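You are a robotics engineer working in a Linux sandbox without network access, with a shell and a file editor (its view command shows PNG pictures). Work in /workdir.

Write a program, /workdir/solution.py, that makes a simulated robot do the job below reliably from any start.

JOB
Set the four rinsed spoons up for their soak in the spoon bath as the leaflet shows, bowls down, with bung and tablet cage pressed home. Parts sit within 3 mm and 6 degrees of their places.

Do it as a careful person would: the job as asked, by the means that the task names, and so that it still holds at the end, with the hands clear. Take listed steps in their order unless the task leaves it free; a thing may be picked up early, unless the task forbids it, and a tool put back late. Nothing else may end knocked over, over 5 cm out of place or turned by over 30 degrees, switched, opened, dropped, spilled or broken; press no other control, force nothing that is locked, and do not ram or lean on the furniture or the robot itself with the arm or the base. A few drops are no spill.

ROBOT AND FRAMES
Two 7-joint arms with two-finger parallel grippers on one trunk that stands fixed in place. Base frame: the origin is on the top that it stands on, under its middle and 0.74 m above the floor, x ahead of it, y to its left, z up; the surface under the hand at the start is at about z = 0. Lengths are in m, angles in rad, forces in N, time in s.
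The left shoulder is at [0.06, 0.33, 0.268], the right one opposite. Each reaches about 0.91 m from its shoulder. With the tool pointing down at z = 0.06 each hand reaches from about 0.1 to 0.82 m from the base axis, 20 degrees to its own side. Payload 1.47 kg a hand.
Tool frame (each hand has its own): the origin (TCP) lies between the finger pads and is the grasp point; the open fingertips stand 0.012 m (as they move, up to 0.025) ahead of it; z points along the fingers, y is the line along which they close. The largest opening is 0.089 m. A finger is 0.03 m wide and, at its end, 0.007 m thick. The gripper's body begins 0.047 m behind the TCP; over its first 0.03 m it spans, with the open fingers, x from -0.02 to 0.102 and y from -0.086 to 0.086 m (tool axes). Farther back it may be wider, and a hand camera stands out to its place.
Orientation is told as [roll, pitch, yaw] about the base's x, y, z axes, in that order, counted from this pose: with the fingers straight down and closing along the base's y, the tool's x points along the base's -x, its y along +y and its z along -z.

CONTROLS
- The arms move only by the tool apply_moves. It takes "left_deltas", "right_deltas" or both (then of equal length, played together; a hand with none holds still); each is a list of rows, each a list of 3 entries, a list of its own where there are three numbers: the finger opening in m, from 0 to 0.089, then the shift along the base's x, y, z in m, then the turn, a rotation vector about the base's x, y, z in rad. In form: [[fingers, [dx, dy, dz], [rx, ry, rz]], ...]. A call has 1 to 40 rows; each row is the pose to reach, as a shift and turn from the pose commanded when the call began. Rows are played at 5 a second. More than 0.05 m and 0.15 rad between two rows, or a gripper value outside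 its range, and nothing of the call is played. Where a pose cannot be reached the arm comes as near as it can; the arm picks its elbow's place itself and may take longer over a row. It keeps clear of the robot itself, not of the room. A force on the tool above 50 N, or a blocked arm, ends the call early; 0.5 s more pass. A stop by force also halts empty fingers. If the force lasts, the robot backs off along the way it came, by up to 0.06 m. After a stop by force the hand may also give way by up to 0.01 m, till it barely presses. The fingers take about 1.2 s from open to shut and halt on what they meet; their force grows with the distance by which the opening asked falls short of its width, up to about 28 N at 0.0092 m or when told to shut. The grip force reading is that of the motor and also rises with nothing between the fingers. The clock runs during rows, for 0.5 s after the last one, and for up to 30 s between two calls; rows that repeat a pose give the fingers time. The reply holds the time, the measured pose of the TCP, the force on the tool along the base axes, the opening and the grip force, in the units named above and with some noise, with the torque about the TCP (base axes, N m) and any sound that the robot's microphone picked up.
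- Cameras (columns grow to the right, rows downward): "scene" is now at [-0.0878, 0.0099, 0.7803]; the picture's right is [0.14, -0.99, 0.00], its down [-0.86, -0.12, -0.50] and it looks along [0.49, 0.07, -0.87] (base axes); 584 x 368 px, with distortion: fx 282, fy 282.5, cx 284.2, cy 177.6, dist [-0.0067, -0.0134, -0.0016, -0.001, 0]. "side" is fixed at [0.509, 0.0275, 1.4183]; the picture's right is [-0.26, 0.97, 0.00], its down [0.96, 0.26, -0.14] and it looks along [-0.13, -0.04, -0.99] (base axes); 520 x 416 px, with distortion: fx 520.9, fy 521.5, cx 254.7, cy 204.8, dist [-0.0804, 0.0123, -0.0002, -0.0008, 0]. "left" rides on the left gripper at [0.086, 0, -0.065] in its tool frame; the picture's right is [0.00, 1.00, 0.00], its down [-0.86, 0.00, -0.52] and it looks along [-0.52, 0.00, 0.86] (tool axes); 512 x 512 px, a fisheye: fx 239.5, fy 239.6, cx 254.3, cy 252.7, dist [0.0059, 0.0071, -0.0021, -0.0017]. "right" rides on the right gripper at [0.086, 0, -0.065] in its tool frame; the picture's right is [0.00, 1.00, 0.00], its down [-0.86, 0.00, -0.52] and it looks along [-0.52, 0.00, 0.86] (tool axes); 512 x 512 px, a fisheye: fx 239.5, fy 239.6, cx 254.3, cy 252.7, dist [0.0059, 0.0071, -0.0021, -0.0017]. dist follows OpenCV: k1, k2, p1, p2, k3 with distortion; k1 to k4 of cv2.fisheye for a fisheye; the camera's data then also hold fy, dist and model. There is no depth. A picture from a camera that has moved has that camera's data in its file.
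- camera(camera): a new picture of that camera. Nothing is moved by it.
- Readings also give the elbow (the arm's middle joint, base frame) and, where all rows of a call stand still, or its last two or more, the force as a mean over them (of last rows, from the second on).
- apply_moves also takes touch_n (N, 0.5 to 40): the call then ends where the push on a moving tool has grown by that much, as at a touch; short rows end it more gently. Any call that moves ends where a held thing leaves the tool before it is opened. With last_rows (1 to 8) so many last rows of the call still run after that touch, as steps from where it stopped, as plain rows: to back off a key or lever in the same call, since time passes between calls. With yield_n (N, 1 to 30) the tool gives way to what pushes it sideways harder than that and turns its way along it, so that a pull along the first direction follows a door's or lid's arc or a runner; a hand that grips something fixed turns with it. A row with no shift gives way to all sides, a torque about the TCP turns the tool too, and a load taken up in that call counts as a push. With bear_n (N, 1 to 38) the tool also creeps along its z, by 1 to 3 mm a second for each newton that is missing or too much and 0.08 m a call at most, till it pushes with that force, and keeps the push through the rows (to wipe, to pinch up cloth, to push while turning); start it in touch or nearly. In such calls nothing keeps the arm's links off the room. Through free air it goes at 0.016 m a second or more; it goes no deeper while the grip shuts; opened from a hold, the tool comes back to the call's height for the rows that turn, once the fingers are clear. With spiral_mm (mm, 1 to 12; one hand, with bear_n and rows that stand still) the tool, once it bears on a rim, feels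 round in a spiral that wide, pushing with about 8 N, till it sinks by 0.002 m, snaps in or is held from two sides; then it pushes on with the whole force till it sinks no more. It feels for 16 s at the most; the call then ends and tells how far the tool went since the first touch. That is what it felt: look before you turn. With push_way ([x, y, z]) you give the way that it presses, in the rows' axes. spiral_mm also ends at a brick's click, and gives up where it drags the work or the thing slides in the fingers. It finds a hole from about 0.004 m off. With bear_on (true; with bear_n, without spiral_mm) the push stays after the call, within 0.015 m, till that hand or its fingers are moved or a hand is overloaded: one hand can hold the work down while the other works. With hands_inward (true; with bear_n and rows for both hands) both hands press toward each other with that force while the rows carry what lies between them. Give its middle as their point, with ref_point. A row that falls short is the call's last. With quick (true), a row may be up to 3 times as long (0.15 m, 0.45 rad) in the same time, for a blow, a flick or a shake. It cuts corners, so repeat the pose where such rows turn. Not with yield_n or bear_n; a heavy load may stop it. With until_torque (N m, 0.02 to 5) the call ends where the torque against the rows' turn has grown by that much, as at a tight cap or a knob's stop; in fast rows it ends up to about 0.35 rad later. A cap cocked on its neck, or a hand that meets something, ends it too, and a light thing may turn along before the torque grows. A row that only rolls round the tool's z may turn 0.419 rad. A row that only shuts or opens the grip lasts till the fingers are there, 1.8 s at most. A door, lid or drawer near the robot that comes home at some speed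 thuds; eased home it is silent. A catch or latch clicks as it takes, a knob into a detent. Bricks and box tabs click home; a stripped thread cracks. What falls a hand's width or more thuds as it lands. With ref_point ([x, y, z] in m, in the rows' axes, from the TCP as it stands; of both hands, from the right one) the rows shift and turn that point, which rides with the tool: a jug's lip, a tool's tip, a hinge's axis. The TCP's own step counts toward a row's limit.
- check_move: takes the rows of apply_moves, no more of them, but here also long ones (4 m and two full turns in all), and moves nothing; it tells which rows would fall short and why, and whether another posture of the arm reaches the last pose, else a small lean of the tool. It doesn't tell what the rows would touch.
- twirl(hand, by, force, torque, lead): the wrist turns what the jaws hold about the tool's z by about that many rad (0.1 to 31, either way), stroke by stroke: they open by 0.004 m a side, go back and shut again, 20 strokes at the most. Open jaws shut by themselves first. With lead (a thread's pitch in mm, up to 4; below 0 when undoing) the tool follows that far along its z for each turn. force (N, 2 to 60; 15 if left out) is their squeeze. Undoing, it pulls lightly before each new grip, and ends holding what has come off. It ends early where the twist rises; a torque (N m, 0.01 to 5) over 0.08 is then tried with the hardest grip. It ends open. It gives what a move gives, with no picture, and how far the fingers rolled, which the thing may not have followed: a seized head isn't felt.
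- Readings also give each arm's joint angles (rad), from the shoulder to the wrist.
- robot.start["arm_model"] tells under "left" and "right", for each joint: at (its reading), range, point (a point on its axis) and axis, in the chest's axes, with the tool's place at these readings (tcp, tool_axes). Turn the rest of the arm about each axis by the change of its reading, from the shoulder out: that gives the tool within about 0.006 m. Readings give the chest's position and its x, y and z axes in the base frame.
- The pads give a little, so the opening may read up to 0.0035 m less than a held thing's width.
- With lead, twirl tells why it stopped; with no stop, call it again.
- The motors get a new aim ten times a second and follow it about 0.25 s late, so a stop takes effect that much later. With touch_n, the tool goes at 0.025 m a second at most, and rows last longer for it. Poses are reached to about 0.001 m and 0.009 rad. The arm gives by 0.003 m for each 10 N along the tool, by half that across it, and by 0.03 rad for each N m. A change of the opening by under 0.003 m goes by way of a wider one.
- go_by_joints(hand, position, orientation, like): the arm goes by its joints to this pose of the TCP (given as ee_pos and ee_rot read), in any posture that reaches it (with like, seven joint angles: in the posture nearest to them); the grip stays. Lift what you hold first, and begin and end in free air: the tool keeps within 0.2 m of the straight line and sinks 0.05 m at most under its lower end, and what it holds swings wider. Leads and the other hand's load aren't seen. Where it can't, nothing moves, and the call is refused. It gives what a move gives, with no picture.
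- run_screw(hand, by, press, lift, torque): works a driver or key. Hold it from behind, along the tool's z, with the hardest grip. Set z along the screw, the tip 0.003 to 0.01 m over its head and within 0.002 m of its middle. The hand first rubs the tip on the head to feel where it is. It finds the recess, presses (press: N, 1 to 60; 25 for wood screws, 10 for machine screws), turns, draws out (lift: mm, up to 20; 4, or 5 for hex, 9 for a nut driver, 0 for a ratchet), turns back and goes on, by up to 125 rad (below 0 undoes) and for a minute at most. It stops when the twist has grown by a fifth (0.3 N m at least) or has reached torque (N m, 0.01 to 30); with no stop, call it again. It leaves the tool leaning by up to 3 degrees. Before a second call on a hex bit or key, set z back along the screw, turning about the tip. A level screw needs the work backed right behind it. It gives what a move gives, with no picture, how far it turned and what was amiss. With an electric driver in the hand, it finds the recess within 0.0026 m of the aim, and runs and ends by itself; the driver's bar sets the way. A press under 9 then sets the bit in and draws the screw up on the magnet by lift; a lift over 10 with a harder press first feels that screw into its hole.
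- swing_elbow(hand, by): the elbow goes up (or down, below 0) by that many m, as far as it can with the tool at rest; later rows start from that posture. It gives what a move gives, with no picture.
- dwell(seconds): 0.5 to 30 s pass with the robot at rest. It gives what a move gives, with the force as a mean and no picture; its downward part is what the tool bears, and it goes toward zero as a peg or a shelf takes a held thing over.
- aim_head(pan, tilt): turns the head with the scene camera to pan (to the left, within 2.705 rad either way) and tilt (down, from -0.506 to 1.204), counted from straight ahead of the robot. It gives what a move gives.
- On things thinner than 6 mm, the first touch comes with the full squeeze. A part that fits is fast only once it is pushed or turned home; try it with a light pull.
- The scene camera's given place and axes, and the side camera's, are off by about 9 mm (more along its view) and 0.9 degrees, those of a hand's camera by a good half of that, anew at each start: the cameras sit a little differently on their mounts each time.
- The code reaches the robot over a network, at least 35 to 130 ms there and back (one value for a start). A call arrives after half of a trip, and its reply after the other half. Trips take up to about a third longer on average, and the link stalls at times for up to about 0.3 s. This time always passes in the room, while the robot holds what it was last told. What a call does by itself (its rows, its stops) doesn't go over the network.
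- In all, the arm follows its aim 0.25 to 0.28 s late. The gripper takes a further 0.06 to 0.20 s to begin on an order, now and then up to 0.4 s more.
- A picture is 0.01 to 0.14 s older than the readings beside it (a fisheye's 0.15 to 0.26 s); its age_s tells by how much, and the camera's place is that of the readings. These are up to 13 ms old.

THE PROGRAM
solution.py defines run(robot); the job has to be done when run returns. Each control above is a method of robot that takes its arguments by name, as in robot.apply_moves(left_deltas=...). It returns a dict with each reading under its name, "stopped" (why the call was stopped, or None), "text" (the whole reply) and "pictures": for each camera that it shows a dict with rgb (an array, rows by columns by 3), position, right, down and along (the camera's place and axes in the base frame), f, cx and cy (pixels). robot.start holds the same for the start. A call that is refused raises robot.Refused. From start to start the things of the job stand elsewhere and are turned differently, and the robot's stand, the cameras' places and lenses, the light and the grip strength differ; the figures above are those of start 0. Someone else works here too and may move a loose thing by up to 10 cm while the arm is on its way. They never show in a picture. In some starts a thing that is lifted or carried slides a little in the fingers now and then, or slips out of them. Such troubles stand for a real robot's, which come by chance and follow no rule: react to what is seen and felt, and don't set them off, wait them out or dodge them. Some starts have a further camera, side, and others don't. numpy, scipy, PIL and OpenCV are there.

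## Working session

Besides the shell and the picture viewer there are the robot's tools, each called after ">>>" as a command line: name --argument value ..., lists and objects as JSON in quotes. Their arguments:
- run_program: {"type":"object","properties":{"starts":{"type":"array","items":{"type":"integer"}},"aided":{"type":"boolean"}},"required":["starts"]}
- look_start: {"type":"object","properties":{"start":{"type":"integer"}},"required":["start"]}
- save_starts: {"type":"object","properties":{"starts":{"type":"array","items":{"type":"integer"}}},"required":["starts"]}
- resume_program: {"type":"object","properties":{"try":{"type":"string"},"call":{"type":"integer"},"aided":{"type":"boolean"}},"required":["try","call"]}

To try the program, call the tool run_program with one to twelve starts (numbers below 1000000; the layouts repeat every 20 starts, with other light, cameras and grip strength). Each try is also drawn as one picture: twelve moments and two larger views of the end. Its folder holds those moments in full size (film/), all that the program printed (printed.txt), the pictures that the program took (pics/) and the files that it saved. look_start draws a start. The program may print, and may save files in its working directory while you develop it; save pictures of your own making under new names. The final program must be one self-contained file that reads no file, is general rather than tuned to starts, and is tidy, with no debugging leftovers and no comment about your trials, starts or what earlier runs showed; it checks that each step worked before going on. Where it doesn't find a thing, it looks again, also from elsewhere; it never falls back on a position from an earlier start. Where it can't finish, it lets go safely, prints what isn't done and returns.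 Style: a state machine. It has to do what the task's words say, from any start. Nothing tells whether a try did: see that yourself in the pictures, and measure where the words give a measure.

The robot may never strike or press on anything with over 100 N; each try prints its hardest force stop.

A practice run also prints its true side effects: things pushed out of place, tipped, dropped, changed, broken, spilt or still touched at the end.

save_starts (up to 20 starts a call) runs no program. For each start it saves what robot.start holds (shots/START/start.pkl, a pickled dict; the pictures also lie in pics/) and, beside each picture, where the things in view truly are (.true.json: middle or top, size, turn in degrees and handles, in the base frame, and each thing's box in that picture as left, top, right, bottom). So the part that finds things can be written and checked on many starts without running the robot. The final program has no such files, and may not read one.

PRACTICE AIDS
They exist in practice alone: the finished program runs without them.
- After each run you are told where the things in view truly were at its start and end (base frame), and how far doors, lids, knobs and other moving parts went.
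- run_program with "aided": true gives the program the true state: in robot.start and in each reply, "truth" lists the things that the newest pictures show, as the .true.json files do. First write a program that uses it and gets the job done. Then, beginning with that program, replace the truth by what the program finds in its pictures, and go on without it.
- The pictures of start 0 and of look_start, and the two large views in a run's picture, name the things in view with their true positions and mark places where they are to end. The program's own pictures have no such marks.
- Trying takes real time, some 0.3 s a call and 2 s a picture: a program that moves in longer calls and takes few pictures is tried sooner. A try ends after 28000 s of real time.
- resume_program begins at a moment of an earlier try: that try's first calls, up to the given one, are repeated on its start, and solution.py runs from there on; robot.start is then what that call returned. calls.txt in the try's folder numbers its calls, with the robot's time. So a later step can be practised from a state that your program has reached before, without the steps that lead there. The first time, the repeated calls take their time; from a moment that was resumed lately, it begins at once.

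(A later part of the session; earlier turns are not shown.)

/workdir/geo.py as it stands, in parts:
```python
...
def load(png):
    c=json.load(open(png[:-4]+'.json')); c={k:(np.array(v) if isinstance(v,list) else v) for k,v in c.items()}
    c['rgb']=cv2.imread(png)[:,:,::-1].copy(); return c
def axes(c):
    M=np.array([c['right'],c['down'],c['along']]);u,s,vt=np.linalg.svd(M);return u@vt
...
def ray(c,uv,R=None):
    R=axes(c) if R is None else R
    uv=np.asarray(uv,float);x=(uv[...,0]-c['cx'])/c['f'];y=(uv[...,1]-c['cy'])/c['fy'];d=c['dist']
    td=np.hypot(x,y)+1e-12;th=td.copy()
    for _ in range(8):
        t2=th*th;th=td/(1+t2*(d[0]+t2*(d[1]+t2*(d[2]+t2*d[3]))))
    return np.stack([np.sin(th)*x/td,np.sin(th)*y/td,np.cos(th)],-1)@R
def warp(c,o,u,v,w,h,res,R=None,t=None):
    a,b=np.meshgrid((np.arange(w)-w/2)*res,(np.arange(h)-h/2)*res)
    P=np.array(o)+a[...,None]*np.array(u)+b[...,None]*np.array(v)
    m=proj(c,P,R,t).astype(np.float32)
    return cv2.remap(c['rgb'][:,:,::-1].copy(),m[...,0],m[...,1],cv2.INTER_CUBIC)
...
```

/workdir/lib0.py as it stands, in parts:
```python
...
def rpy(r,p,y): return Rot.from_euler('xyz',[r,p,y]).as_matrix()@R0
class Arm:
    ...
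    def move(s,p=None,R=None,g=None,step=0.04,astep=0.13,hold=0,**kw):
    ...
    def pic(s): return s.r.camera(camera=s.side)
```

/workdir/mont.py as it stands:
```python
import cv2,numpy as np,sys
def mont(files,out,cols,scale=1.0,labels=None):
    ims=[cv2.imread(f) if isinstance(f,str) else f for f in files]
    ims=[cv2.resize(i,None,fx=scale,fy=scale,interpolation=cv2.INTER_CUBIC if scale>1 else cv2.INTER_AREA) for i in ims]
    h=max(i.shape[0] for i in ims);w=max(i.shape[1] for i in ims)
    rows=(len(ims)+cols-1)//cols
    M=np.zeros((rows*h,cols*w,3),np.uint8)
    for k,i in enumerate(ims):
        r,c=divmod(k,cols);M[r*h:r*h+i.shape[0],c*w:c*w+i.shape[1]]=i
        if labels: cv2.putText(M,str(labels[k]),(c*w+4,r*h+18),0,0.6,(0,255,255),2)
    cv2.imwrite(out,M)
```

View /workdir/pics/m1.png

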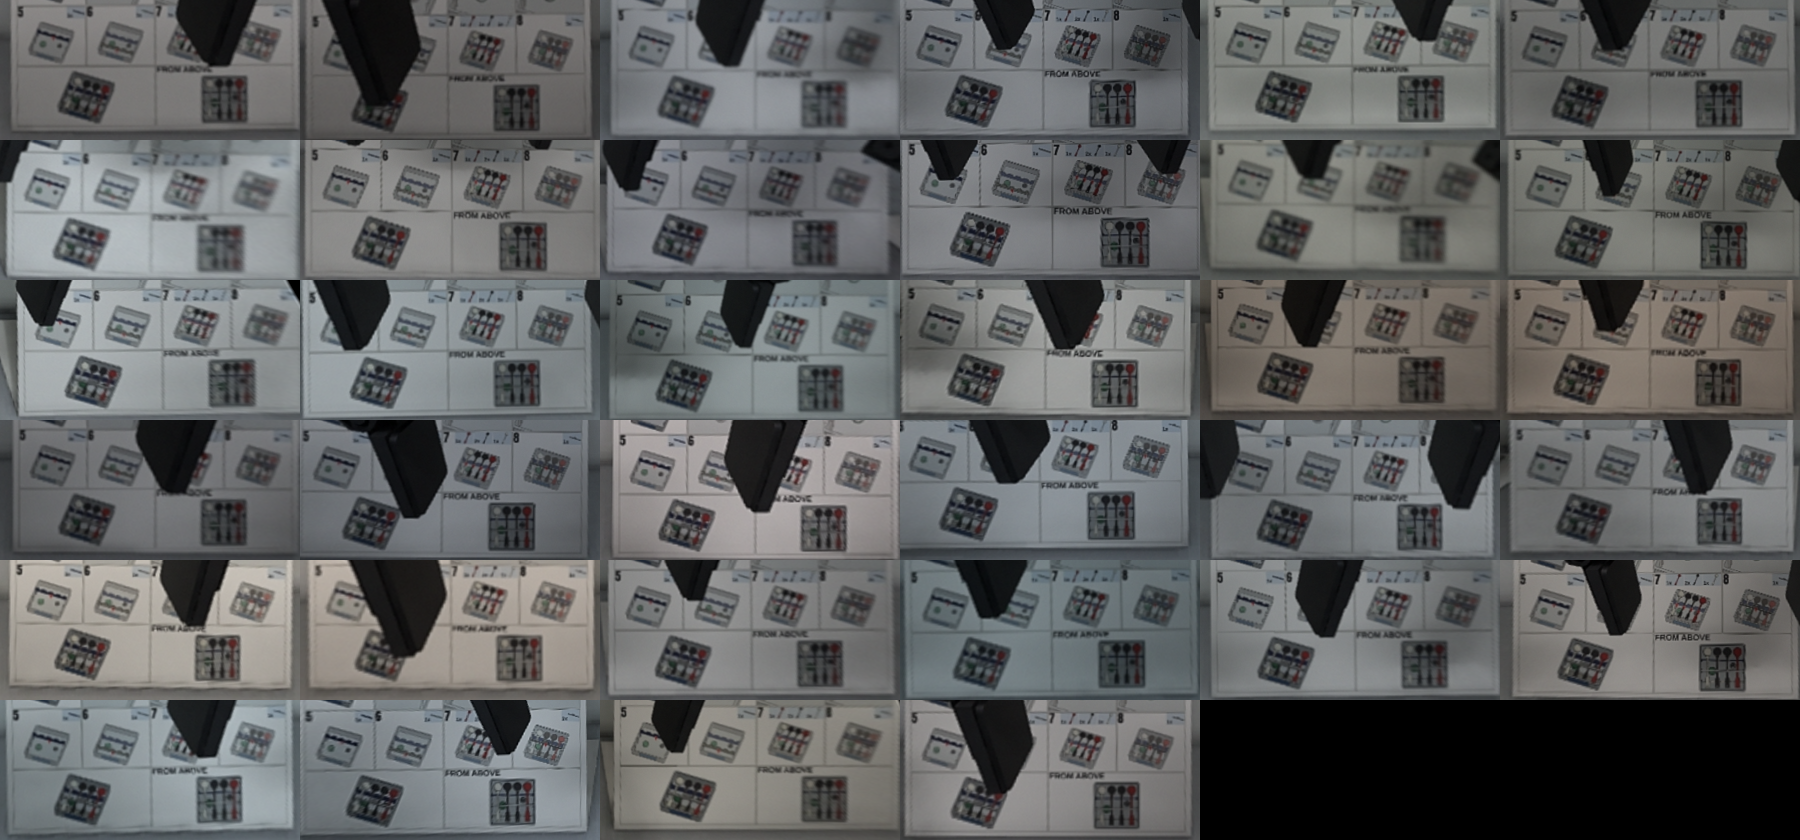

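```bash
cd /workdir; cat lib0.py > solution.py; cat >> solution.py <<'E'
def run(robot):
    L=Arm(robot,'left');R=Arm(robot,'right')
    o=L.move([0.35,0.42,0.33],rpy(0,0,0))
    n=np.array([-0.866,0,0.5]);up=np.array([0.5,0,0.866])
    R.move([0.45,-0.1,0.3],rpy(0,-1.04,0))
    for s,ys in ((0.225,(-0.15,-0.05,0.05,0.15)),(0.14,(0.15,0.05,-0.05,-0.15)),(0.06,(-0.1,0.1))):
        for y in ys:
            p=np.array([0.523+0.05*y,y-0.008,0])+s*up+0.035*n+0.075*up
            R.move(p,hold=2);R.pic()
    R.move([0.45,0.03,0.3],rpy(0,-0.5,0))
    R.move([0.3,0.03,0.2],rpy(0,0,0))
    c=np.array([0.249,0.03,0])
    for yaw in (0,0.8,1.57,-0.8,-1.57):
        for dx,z,pit in ((0.06,0.11,0.0),(0.03,0.12,0.4)):
            R.move(c+[dx*np.cos(yaw),dx*np.sin(yaw),z],rpy(0,pit,yaw),hold=2);o=R.pic();print(yaw,o['pictures']['right']['position'],R.last['right_ee_pos'],R.last['right_ee_rot'],R.last['text'][-200:])
    R.move([0.3,-0.1,0.2],rpy(0,0,0))
    for p,r in (([0.36,-0.235,0.09],(0,0,0)),([0.28,-0.235,0.09],(0,0,0)),([0.3,-0.235,0.12],(0,0.5,0)),([0.284,-0.25,0.1],(0,0,1.57)),([0.284,-0.3,0.09],(0,-0.6,1.57)),([0.35,-0.3,0.09],(0,-0.6,1.57))):
        R.move(p,rpy(*r),hold=2);R.pic()
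E
```

```text
(no output)
```

>>> run_program --starts '[3]' --aided true

```text
start 3: the program ran to its end; ended at 63 s after 57 calls; force stops 0; side effects: none; picture: runs/003_start3/film.png
truly, at the start (base frame, m): spoon bath middle [0.249, 0.03, 0.026], turned -92.0 degrees; sterilising tablet middle [0.402, -0.057, 0.007], turned -11.0 degrees; blue comb middle [0.284, 0.18, 0.021], turned 0.0 degrees; white comb middle [0.284, 0.225, 0.021], turned 0.0 degrees; steel weight bar middle [0.289, 0.306, 0.019], turned 8.0 degrees; white dosing spoon middle [0.284, -0.208, 0.034], turned 0.0 degrees; brown dosing spoon middle [0.284, -0.318, 0.034], turned 0.0 degrees; brown dosing spoon middle [0.284, -0.152, 0.034], turned 0.0 degrees; red dosing spoon middle [0.284, -0.263, 0.034], turned 0.0 degrees; drain bung middle [0.136, -0.164, 0.008], turned -11.0 degrees; tablet cage middle [0.543, 0.332, 0.009], turned -28.0 degrees; spoon soak leaflet middle [0.613, -0.008, 0.133], turned -93.0 degrees; handle board middle [0.399, 0.435, 0.089], turned 0.0 degrees; short divider middle [0.399, 0.475, 0.037], turned 0.0 degrees; green bottle cap middle [0.236, 0.38, 0.008], turned 90.0 degrees; short divider middle [0.399, 0.515, 0.037], turned 0.0 degrees
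truly, at the end (base frame, m): spoon bath middle [0.249, 0.03, 0.026], turned -92.0 degrees; sterilising tablet middle [0.402, -0.057, 0.007], turned -11.0 degrees; blue comb middle [0.284, 0.18, 0.021], turned 0.0 degrees; white comb middle [0.284, 0.225, 0.021], turned 0.0 degrees; steel weight bar middle [0.289, 0.306, 0.019], turned 8.0 degrees; white dosing spoon middle [0.284, -0.208, 0.034], turned 0.0 degrees; brown dosing spoon middle [0.284, -0.318, 0.034], turned 0.0 degrees; brown dosing spoon middle [0.284, -0.152, 0.034], turned 0.0 degrees; red dosing spoon middle [0.284, -0.263, 0.034], turned 0.0 degrees; drain bung middle [0.136, -0.164, 0.008], turned -11.0 degrees; tablet cage middle [0.543, 0.332, 0.009], turned -28.0 degrees; red gift box left lid wing middle [0.27, -0.455, 0.002], turned to 0.0 degrees (shut 90.0, open 0.0); red gift box left back ear middle [0.178, -0.444, 0.002], turned to 0.0 degrees (shut 90.0, open 0.0); handle board middle [0.399, 0.435, 0.089], turned 0.0 degrees; short divider middle [0.399, 0.475, 0.037], turned 0.0 degrees; red gift box left side middle [0.084, -0.444, 0.002], turned to 0.0 degrees (shut 90.0, open 0.0)
truly, parts that move: red gift box left lid wing turns from 90 (shut) to 0 (open) degrees: 0 at the start, 0 to 0 on the way, 0 at the end; red gift box left back ear turns from 90 (shut) to 0 (open) degrees: 0 at the start, 0 to 0 on the way, 0 at the end; red gift box left side turns from 90 (shut) to 0 (open) degrees: 0 at the start, 0 to 0 on the way, 0 at the end
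ad pan, tilt: [0.119, 1.077]
0 [0.2237 0.03   0.2132] [0.2791, 0.03, 0.1195] [0.002, 0.398, 0.002] 433]
right joints allow a turn about the tool's z of: [5.411, -1.571]
chest position: [0.0, -0.0, 0.2679]
chest axes: [[1.0, 0.0, 0.0], [0.0, 1.0, 0.0], [0.0, 0.0, 1.0]]
head pan, tilt: [0.119, 1.077]
0.8 [0.2297 0.0107 0.1753] [0.2906, 0.0726, 0.1102] [0.002, 0.0, 0.801] 478]
right joints allow a turn about the tool's z of: [5.934, -0.873]
chest position: [0.0, -0.0, 0.2679]
chest axes: [[1.0, 0.0, 0.0], [0.0, 1.0, 0.0], [0.0, 0.0, 1.0]]
head pan, tilt: [0.119, 1.077]
0.8 [0.2321 0.0121 0.214 ] [0.2701, 0.0514, 0.1204] [0.004, 0.399, 0.803] 188]
right joints allow a turn about the tool's z of: [6.109, -0.873]
chest position: [0.0, -0.0, 0.2679]
chest axes: [[1.0, 0.0, 0.0], [0.0, 1.0, 0.0], [0.0, 0.0, 1.0]]
head pan, tilt: [0.119, 1.077]
1.57 [0.2479 0.0044 0.1753] [0.2492, 0.0908, 0.1098] [-0.002, 0.0, 1.566] 105]
right joints allow a turn about the tool's z of: [6.283, -0.175]
chest position: [0.0, -0.0, 0.2679]
chest axes: [[1.0, 0.0, 0.0], [0.0, 1.0, 0.0], [0.0, 0.0, 1.0]]
head pan, tilt: [0.119, 1.077]
1.57 [0.2484 0.006  0.2141] [0.2489, 0.06, 0.1202] [0.0, 0.403, 1.569] 912]
right joints allow a turn about the tool's z of: [6.283, -0.175]
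chest position: [0.0, -0.0, 0.2679]
chest axes: [[1.0, 0.0, 0.0], [0.0, 1.0, 0.0], [0.0, 0.0, 1.0]]
head pan, tilt: [0.119, 1.077]
-0.8 [0.2303 0.0479 0.1747] [0.2911, -0.014, 0.1095] [0.0, -0.002, -0.801] 602]
right joints allow a turn about the tool's z of: [4.712, -1.571]
chest position: [0.0, -0.0, 0.2679]
chest axes: [[1.0, 0.0, 0.0], [0.0, 1.0, 0.0], [0.0, 0.0, 1.0]]
head pan, tilt: [0.119, 1.077]
-0.8 [0.231  0.0469 0.2142] [0.2695, 0.0083, 0.1202] [0.002, 0.4, -0.801] 565]
right joints allow a turn about the tool's z of: [5.411, -1.047]
chest position: [0.0, -0.0, 0.2679]
chest axes: [[1.0, 0.0, 0.0], [0.0, 1.0, 0.0], [0.0, 0.0, 1.0]]
head pan, tilt: [0.119, 1.077]
-1.57 [0.2471 0.057  0.1751] [0.2484, -0.0294, 0.11] [0.004, -0.002, -1.567] 342]
right joints allow a turn about the tool's z of: [3.491, -2.269]
chest position: [0.0, -0.0, 0.2679]
chest axes: [[1.0, 0.0, 0.0], [0.0, 1.0, 0.0], [0.0, 0.0, 1.0]]
head pan, tilt: [0.119, 1.077]
-1.57 [0.2488 0.0544 0.2128] [0.2495, -0.0, 0.1191] [0.002, 0.398, -1.569] 477]
right joints allow a turn about the tool's z of: [4.538, -1.745]
chest position: [0.0, -0.0, 0.2679]
chest axes: [[1.0, 0.0, 0.0], [0.0, 1.0, 0.0], [0.0, 0.0, 1.0]]
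head pan, tilt: [0.119, 1.077]
```

```bash
cd /workdir; python3 - <<'E'
import sys;sys.path.insert(0,'/workdir')
from geo import *;from mont import *
fs=sorted(glob.glob('/workdir/runs/003_start3/pics/*_right.png'))[1:]
print([f[-13:-10] for f in fs])
up=np.array([0.5,0,0.866]);ims=[]
k=0
for s,ys in ((0.225,(-0.15,-0.05,0.05,0.15)),(0.14,(0.15,0.05,-0.05,-0.15)),(0.06,(-0.1,0.1))):
    for y in ys:
        c=load(fs[k]);k+=1
        ims.append(warp(c,np.array([0.523+0.05*y,y-0.008,0])+s*up,[-0.05,-1,0],-up,600,500,0.0002))
mont([ims[i] for i in (3,2,1,0,4,5)],'pics/m1.png',3)
mont([ims[i] for i in (6,7,9,8)],'pics/m2.png',2,1.5)
E
```

```text
['005', '007', '009', '012', '014', '016', '019', '021', '023', '026', '031', '033', '035', '038', '040', '042', '045', '047', '049', '052', '056', '058', '060', '063', '065', '067']
```

View /workdir/pics/m1.png

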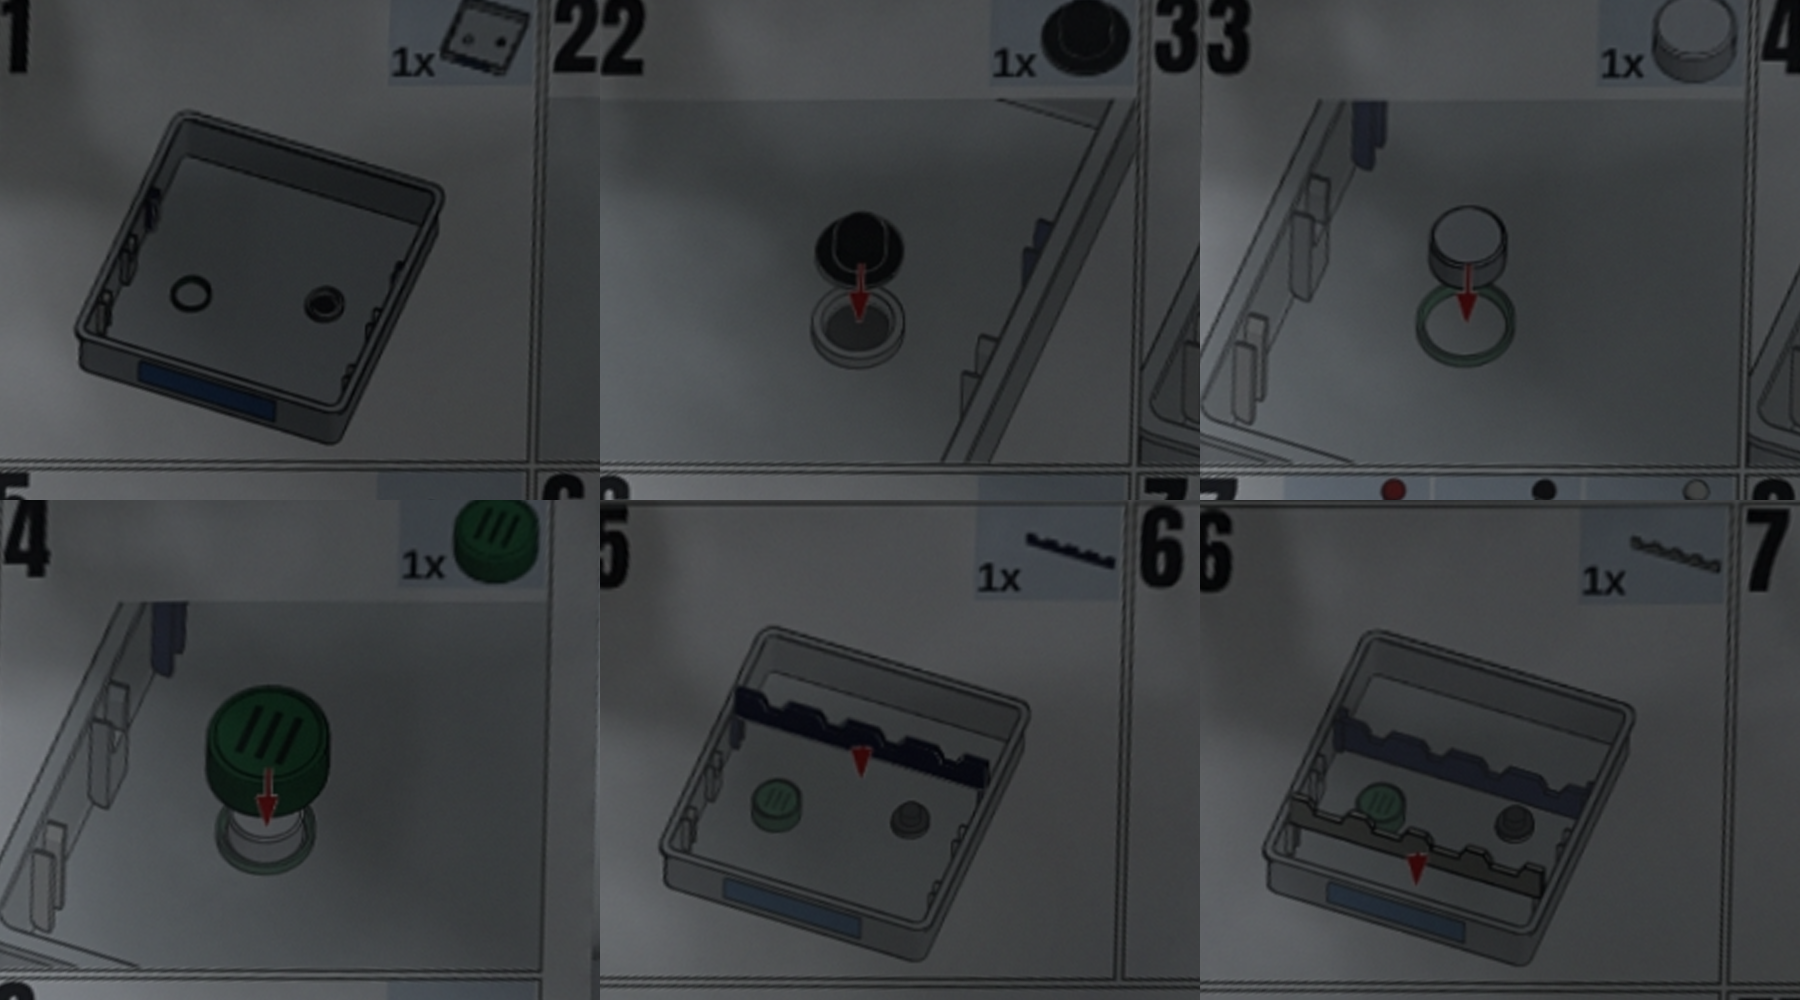

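View /workdir/pics/m2.png

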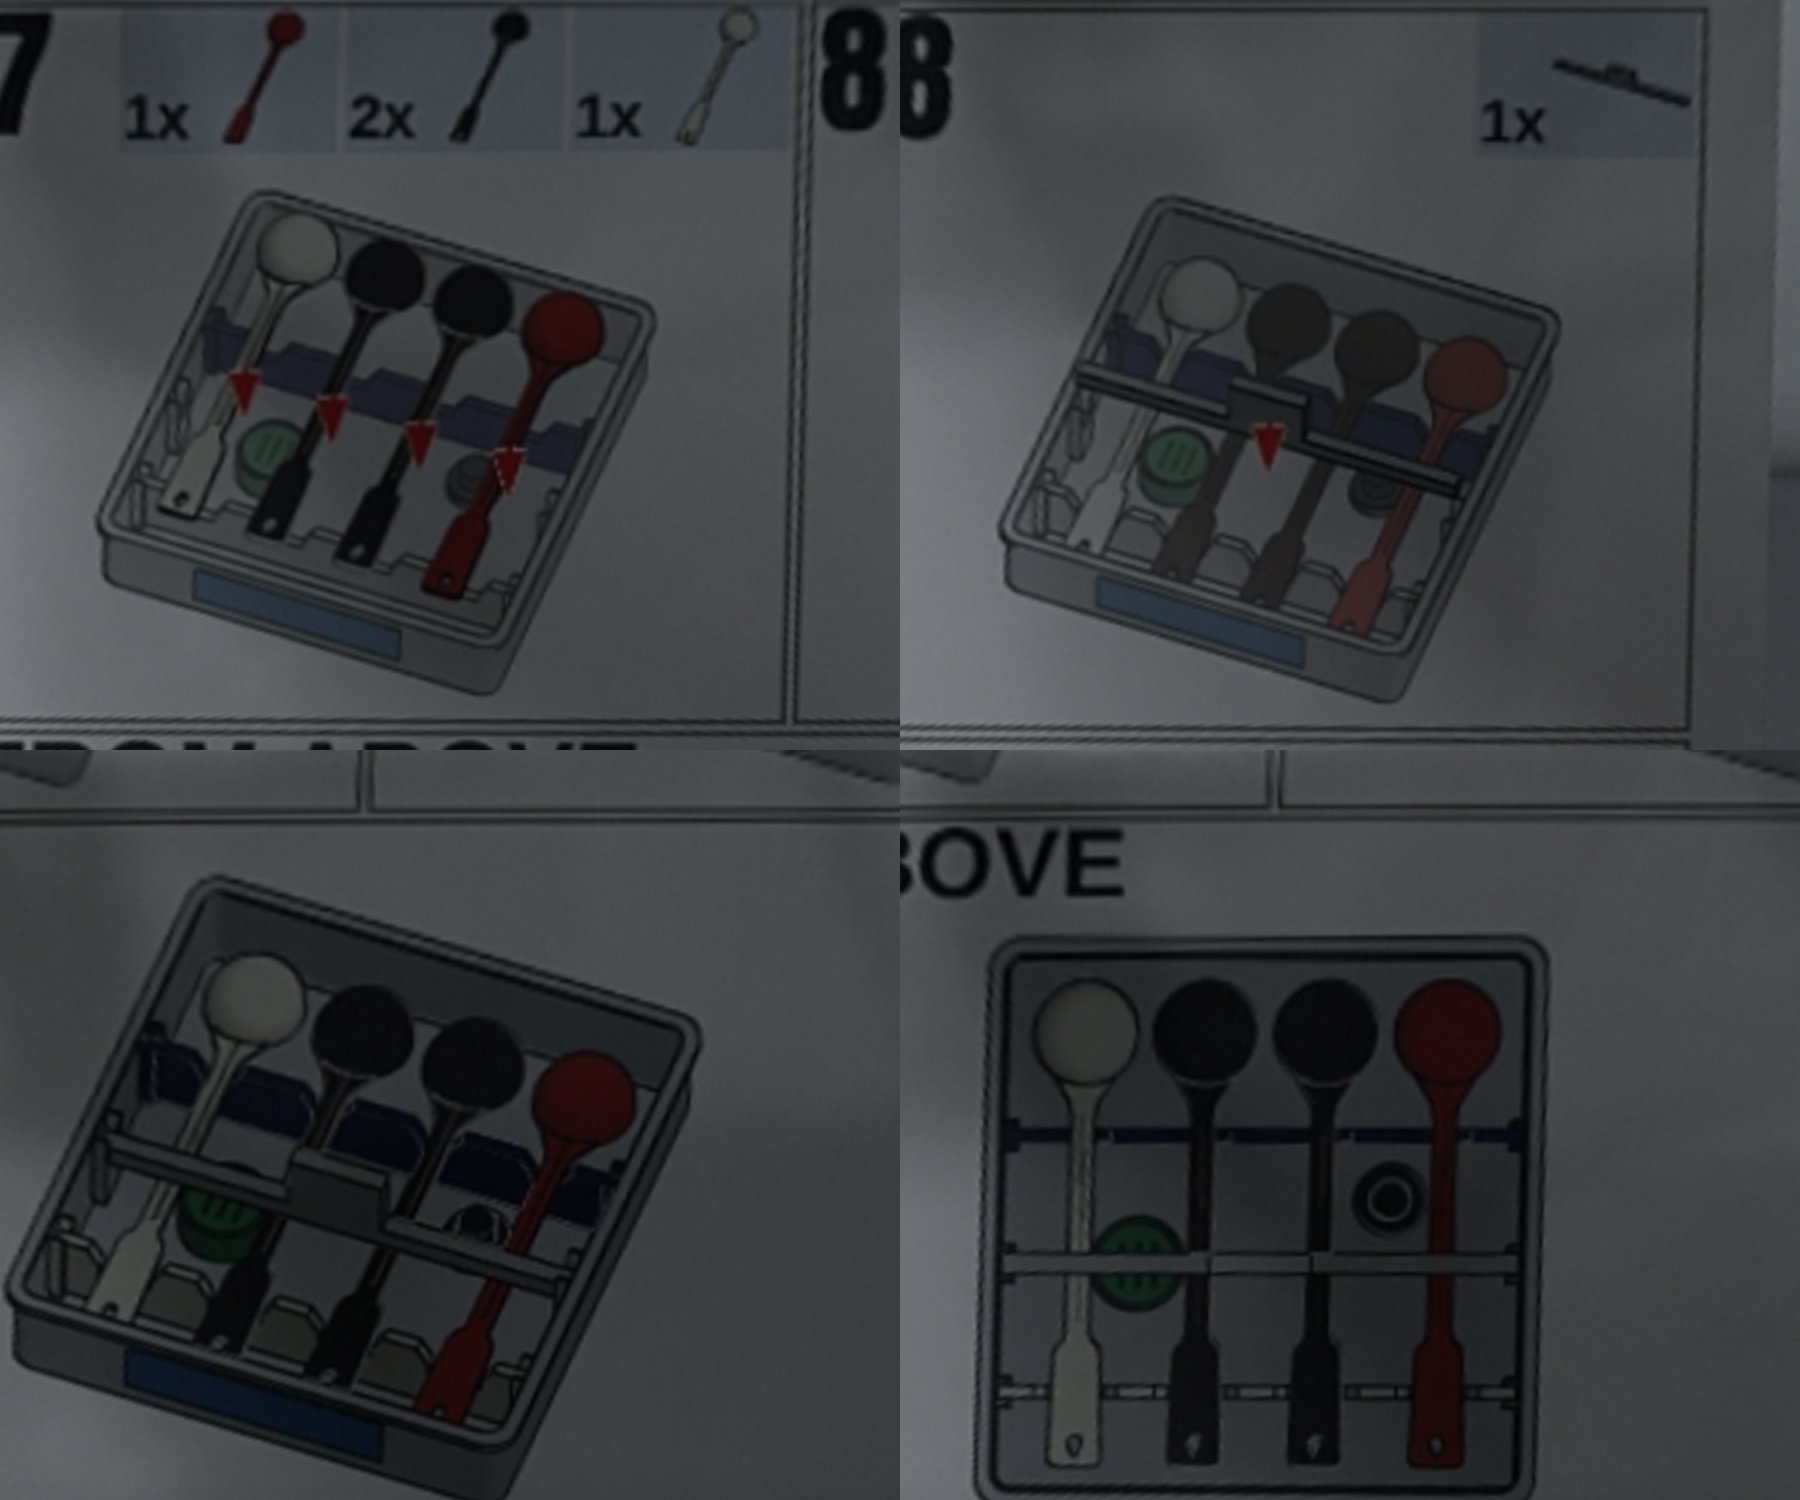

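```bash
cd /workdir; cat >> mont.py <<'E'
def enh(i,p=99.7):
    i=cv2.imread(i) if isinstance(i,str) else i
    return (255*np.clip(i/np.percentile(i,p),0,1)**0.8).astype(np.uint8)
E
python3 -c "
from mont import *
d='runs/003_start3/pics/'
ims=[cv2.rotate(enh(d+f+'_right.png'),cv2.ROTATE_180) for f in ('040','049','065','067')]
mont(ims,'pics/m1.png',2,1.75)
"
```

```text
(no output)
```

View /workdir/pics/m1.png

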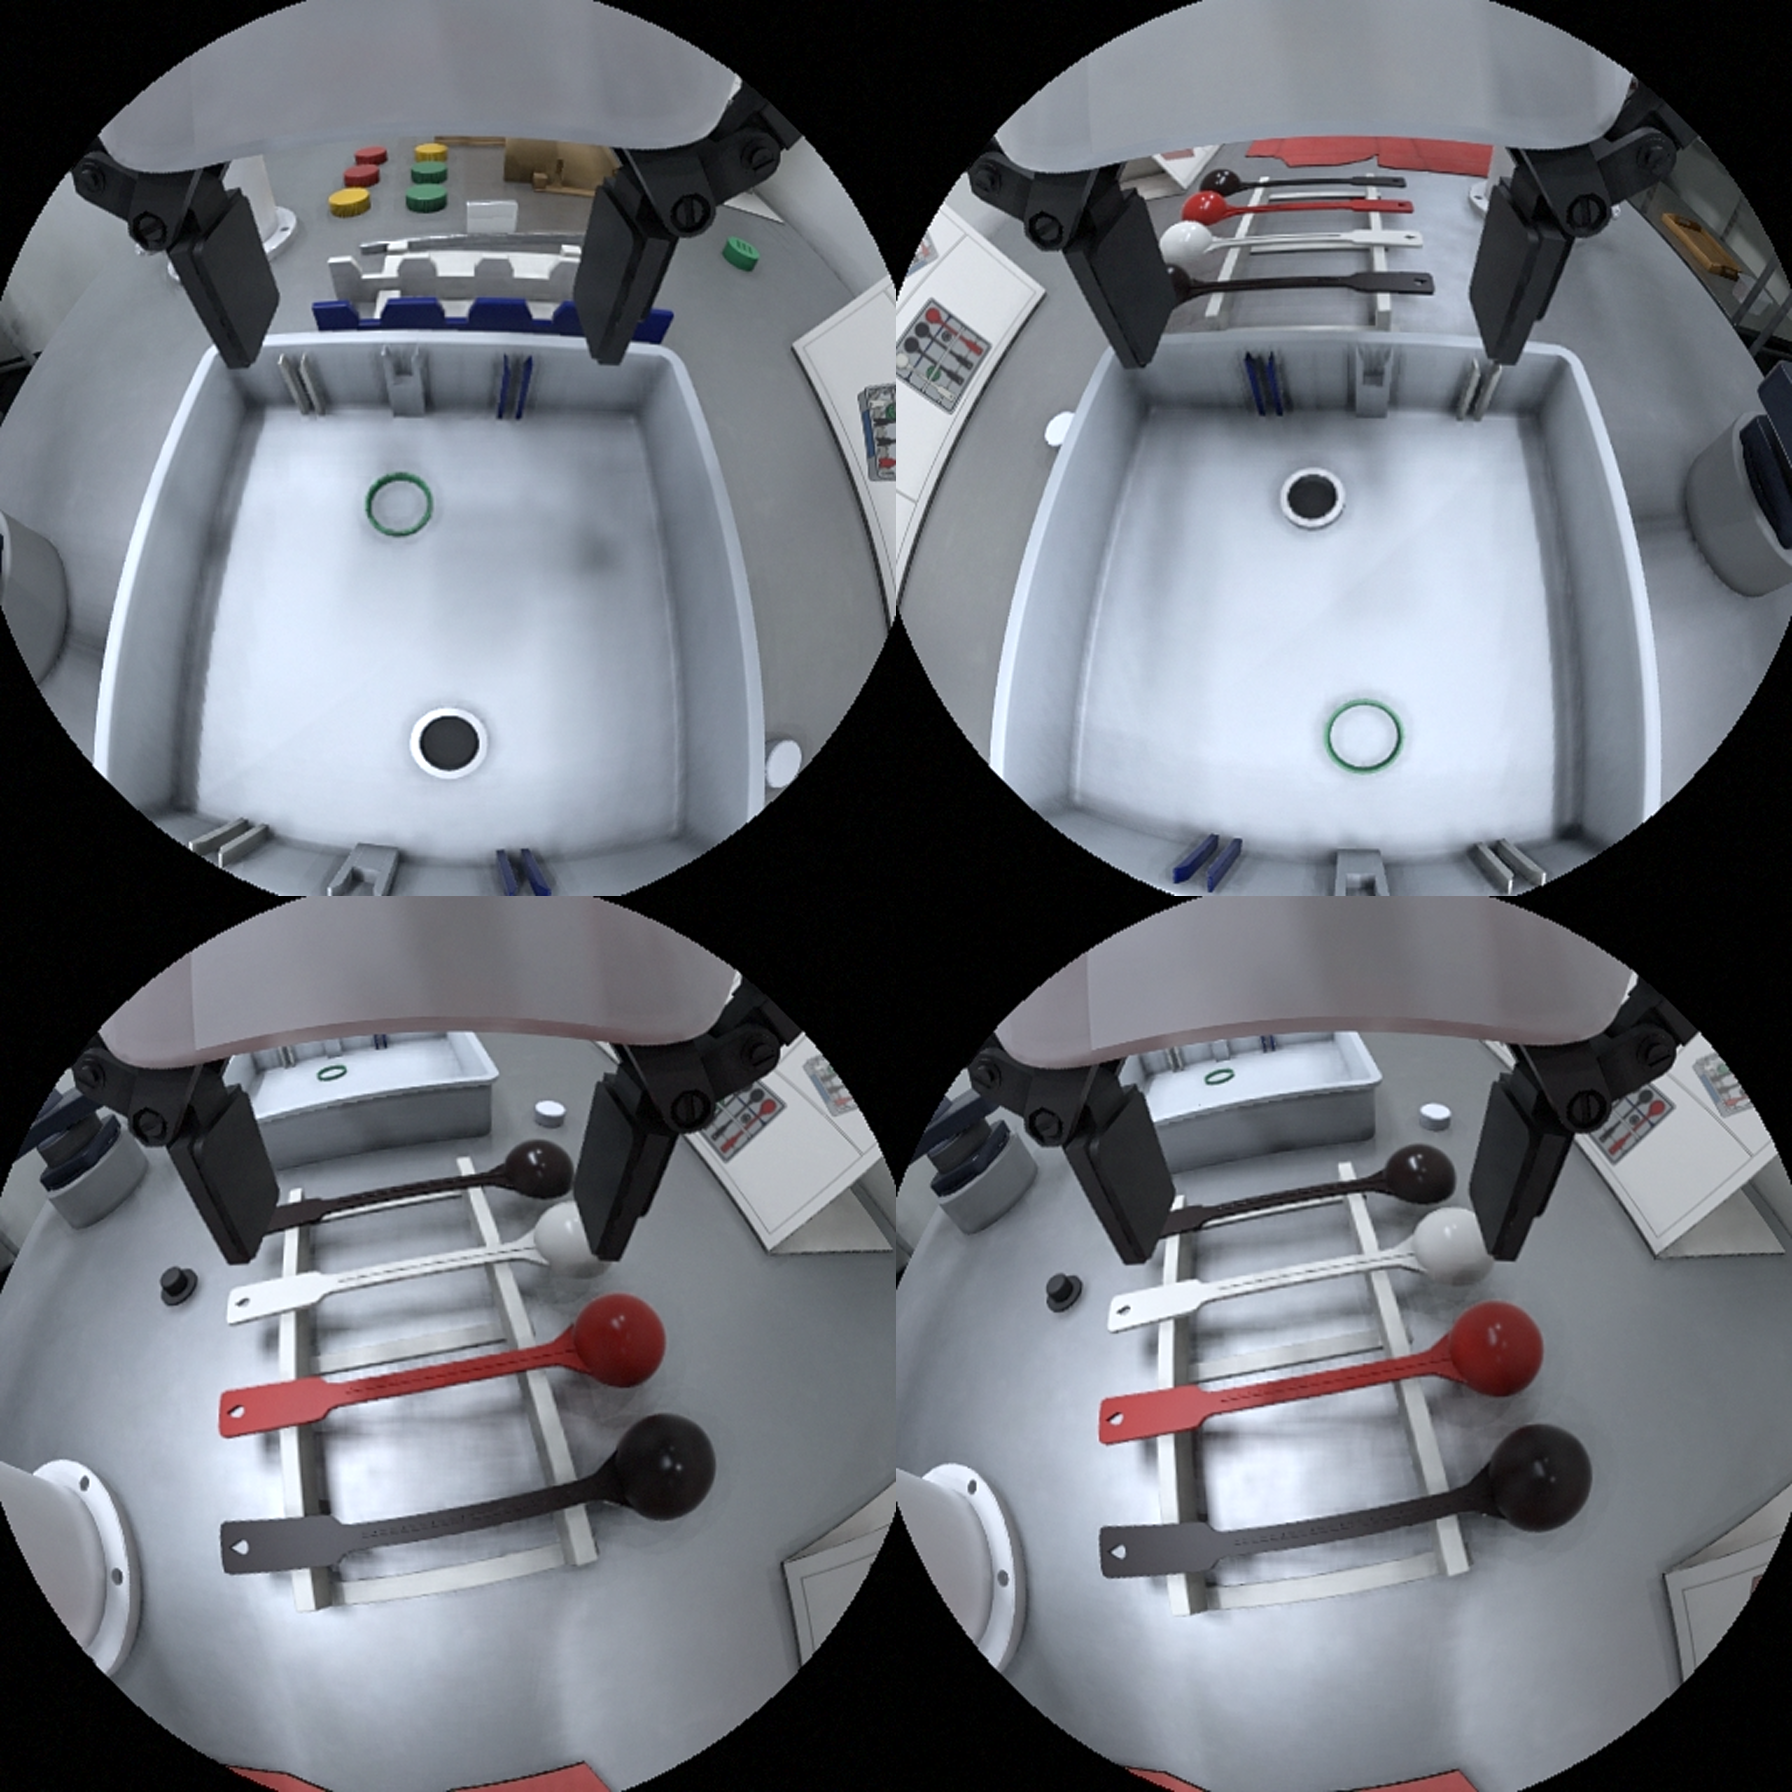

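```bash
cd /workdir; cat > ba.py <<'E'
from geo import *
from scipy.optimize import least_squares
import sys,itertools
def corrected(c,x):
    R=axes(c);c2=dict(c)
    Rn=Rot.from_rotvec(x[3:6]).as_matrix()@R
    c2['position']=c['position']+R.T@x[:3];c2['right'],c2['down'],c2['along']=Rn
    if len(x)>6: c2['f']=c['f']*(1+x[6]);c2['fy']=c['fy']*(1+x[6]);c2['cx']=c['cx']+x[7]*240;c2['cy']=c['cy']+x[8]*240
    return c2
def feats(c):
    g=cv2.cvtColor(c['rgb'],cv2.COLOR_RGB2GRAY);g=cv2.createCLAHE(2,(4,4)).apply(g)
    m=np.zeros(g.shape,np.uint8);cv2.circle(m,(254,252),245,255,-1);m[415:]=0;m[295:,:190]=0;m[295:,325:]=0
    k,d=cv2.SIFT_create(contrastThreshold=0.02,enable_precise_upscale=True).detectAndCompute(g,m)
    return np.array([p.pt for p in k]),d
def calib(cs,n=6,verbose=True):
    F=[feats(c) for c in cs];M=[]
    for i,j in itertools.combinations(range(len(cs)),2):
        b=cs[j]['position']-cs[i]['position']
        if np.linalg.norm(b)<0.02: continue
        ms=cv2.BFMatcher().knnMatch(F[i][1],F[j][1],k=2);ms=[a for a,b in ms if a.distance<0.7*b.distance]
        if len(ms)<5: continue
        M.append((i,j,F[i][0][[a.queryIdx for a in ms]],F[j][0][[a.trainIdx for a in ms]]))
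    def res(x):
        c2=[corrected(c,x) for c in cs];o=[]
        for i,j,a,b in M:
            ra,rb=ray(c2[i],a),ray(c2[j],b);t=c2[j]['position']-c2[i]['position'];t/=np.linalg.norm(t)
            na,nb=np.cross(t,ra),np.cross(t,rb)
            o.append(240*np.sum(na*rb,1)/np.sqrt(np.sum(na**2,1)+np.sum(nb**2,1)))
        return np.concatenate(o)
    x=np.zeros(n)
    for fs in (2,0.5,0.25):
        r=least_squares(res,x,loss='cauchy',f_scale=fs,x_scale=0.01);x=r.x
    e=res(x);e0=res(np.zeros(n))
    if verbose: print(len(e),'median',np.median(abs(e0)),np.median(abs(e)),'x',np.round(x*1000,2),'sd',np.round(1000*0.25*np.sqrt(np.diag(np.linalg.inv(r.jac.T@r.jac))),2))
    return x
if __name__=='__main__':
    cs=[load(f) for f in sorted(glob.glob(sys.argv[1]))]
    calib(cs,6);calib(cs,9);calib(cs[11:],6);calib(cs[11:],9)
E
python3 ba.py 'runs/003_start3/pics/*_right.png'
```

```text
Still running in the background as job /tmp/bash_jobs.1000/60ebcbee25a8 (pid 1164).
```

```bash
cat /tmp/bash_jobs.1000/60ebcbee25a8/stdout; top -bn1 | head -15; kill -- -$(cat /tmp/bash_jobs.1000/60ebcbee25a8/pid)
```

```text
top - 15:37:27 up 21 min,  0 users,  load average: 1.13, 1.02, 0.57
Tasks: 74 total, 2 running, 72 sleep, 0 d-sleep, 0 stopped, 0 zombie
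%Cpu(s): 50.0 us,  0.0 sy,  0.0 ni, 50.0 id,  0.0 wa,  0.0 hi,  0.0 si,  0.0 st 
MiB Mem :   3987.3 total,   3698.6 free,    357.7 used,    106.9 buff/cache     
MiB Swap:      0.0 total,      0.0 free,      0.0 used.   3629.6 avail Mem 

  PID USER      PR  NI    VIRT    RES    SHR S  %CPU  %MEM     TIME+ COMMAND
 1167 agent     20   0  670776 178632  57768 R  96.4   4.4  11:28.33 python3.13
    1 root      10 -10   67396  12916   9980 S   0.0   0.3   0:05.89 process_a+
    2 root      20   0       0      0      0 S   0.0   0.0   0:00.00 kthreadd
    3 root      20   0       0      0      0 S   0.0   0.0   0:00.00 pool_work+
    4 root       0 -20       0      0      0 I   0.0   0.0   0:00.00 kworker/R+
    5 root       0 -20       0      0      0 I   0.0   0.0   0:00.00 kworker/R+
    6 root       0 -20       0      0      0 I   0.0   0.0   0:00.00 kworker/R+
    7 root       0 -20       0      0      0 I   0.0   0.0   0:00.00 kworker/R+
```

```bash
cd /workdir; cat > ba.py <<'E'
from geo import *
import sys,itertools,time
def corrected(c,x):
    R=axes(c);c2=dict(c)
    Rn=Rot.from_rotvec(x[3:6]).as_matrix()@R
    c2['position']=c['position']+R.T@x[:3];c2['right'],c2['down'],c2['along']=Rn
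    if len(x)>6: c2['f']=c['f']*(1+x[6]);c2['fy']=c['fy']*(1+x[6]);c2['cx']=c['cx']+x[7]*240;c2['cy']=c['cy']+x[8]*240
    return c2
def feats(c):
    g=cv2.cvtColor(c['rgb'],cv2.COLOR_RGB2GRAY);g=cv2.createCLAHE(2,(4,4)).apply(g)
    m=np.zeros(g.shape,np.uint8);cv2.circle(m,(254,252),245,255,-1);m[415:]=0;m[295:,:190]=0;m[295:,325:]=0
    k,d=cv2.SIFT_create(contrastThreshold=0.02,enable_precise_upscale=True).detectAndCompute(g,m)
    return np.array([p.pt for p in k]),d
def matches(cs):
    F=[feats(c) for c in cs];I=[];J=[];A=[];B=[]
    for i,j in itertools.combinations(range(len(cs)),2):
        if np.linalg.norm(cs[j]['position']-cs[i]['position'])<0.02: continue
        ms=cv2.BFMatcher().knnMatch(F[i][1],F[j][1],k=2);ms=[a for a,b in ms if a.distance<0.7*b.distance]
        for a in ms: I.append(i);J.append(j);A.append(F[i][0][a.queryIdx]);B.append(F[j][0][a.trainIdx])
    return map(np.array,(I,J,A,B))
def calib(cs,ns=(6,9)):
    I,J,A,B=matches(cs)
    def res(x):
        c2=[corrected(c,x) for c in cs];Rs=np.array([[c['right'],c['down'],c['along']] for c in c2]);T=np.array([c['position'] for c in c2])
        ra=np.einsum('ni,nij->nj',ray(c2[0],A,np.eye(3)),Rs[I]);rb=np.einsum('ni,nij->nj',ray(c2[0],B,np.eye(3)),Rs[J])
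        t=T[J]-T[I];t/=np.linalg.norm(t,axis=1)[:,None];na,nb=np.cross(t,ra),np.cross(t,rb)
        return 240*np.sum(na*rb,1)/np.sqrt(np.sum(na**2,1)+np.sum(nb**2,1))
    for n in ns:
        x=np.zeros(n)
        for fs in (4,3,2,2,1,1,.5,.5,.5,.3,.3,.3,.3,.3):
            e=res(x);Jm=np.stack([(res(x+1e-6*d)-e)/1e-6 for d in np.eye(n)],1);w=1/(1+(e/fs)**2)**2
            H=Jm.T@(Jm*w[:,None]);x=x-np.linalg.solve(H,Jm.T@(w*e))
        e=res(x);e0=res(np.zeros(n));ok=abs(e)<1.5
        print(len(e),ok.sum(),'median',np.median(abs(e0[ok])).round(3),np.median(abs(e[ok])).round(3),'x',np.round(x*1000,2),'sd',np.round(1000*0.25*np.sqrt(np.diag(np.linalg.inv(H))),2),flush=True)
    return x
if __name__=='__main__':
    np.set_printoptions(linewidth=200,suppress=True)
    cs=[load(f) for f in sorted(glob.glob(sys.argv[1]))]
    calib(cs);calib(cs[11:]);calib(cs[:11])
E
time timeout 200 python3 ba.py 'runs/003_start3/pics/*_right.png'
```

```text
4846 1304 median 1.005 0.438 x [-7.03 -0.7  -0.81  2.27  1.55  0.07] sd [0.07 0.12 0.08 0.36 0.28 0.19]
4846 1297 median 1.001 0.486 x [-6.32 -1.19  0.09  5.51 -6.69 -0.15 -4.22 10.72  2.49] sd [0.09 0.15 0.23 0.98 1.04 0.19 1.   1.14 1.17]
1817 585 median 4.982 0.535 x [-4.48 -0.65 -0.31  0.65 11.58  0.67] sd [0.07 0.14 0.12 0.55 0.33 0.52]
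1817 516 median 4.512 0.591 x [ -1.88   0.52  -4.19  16.39 -27.35   4.68  15.77  44.97  21.21] sd [0.04 0.18 0.15 1.91 1.73 0.62 0.89 1.62 2.39]
1803 606 median 0.584 0.478 x [432.8    0.55   0.17   5.1   -4.47  -1.95] sd [48.78  0.38  0.25  1.11  0.4   0.26]
1803 611 median 0.586 0.48 x [437.85  -0.43  -1.39   8.68   0.44  -1.54   6.35  -4.73   4.67] sd [51.08  0.53  0.58  2.04  1.79  0.31  2.25  1.84  2.22]
real	0m11.710s
user	0m15.639s
sys	0m0.789s
```

```bash
cd /workdir; python3 - <<'E'
from ba import *;from mont import *
fs=sorted(glob.glob('/workdir/runs/003_start3/pics/*_right.png'))[11:21]
cs=[corrected(load(f),np.array([-7,-.7,-.8,2.3,1.5,0])/1000) for f in fs]
a=np.radians(-92);u=np.array([np.cos(a),np.sin(a),0]);v=np.array([np.sin(a),-np.cos(a),0])
ims=[enh(warp(c,[0.249,0.03,0.052],u,v,600,600,0.0004)) for c in cs]
for i in ims:
    cv2.rectangle(i,(300-262,300-267),(300+262,300+267),(0,0,255),1)
mont([ims[i] for i in (0,1,3,5,7,9)],'pics/m1.png',3)
E
```

```text
(no output)
```

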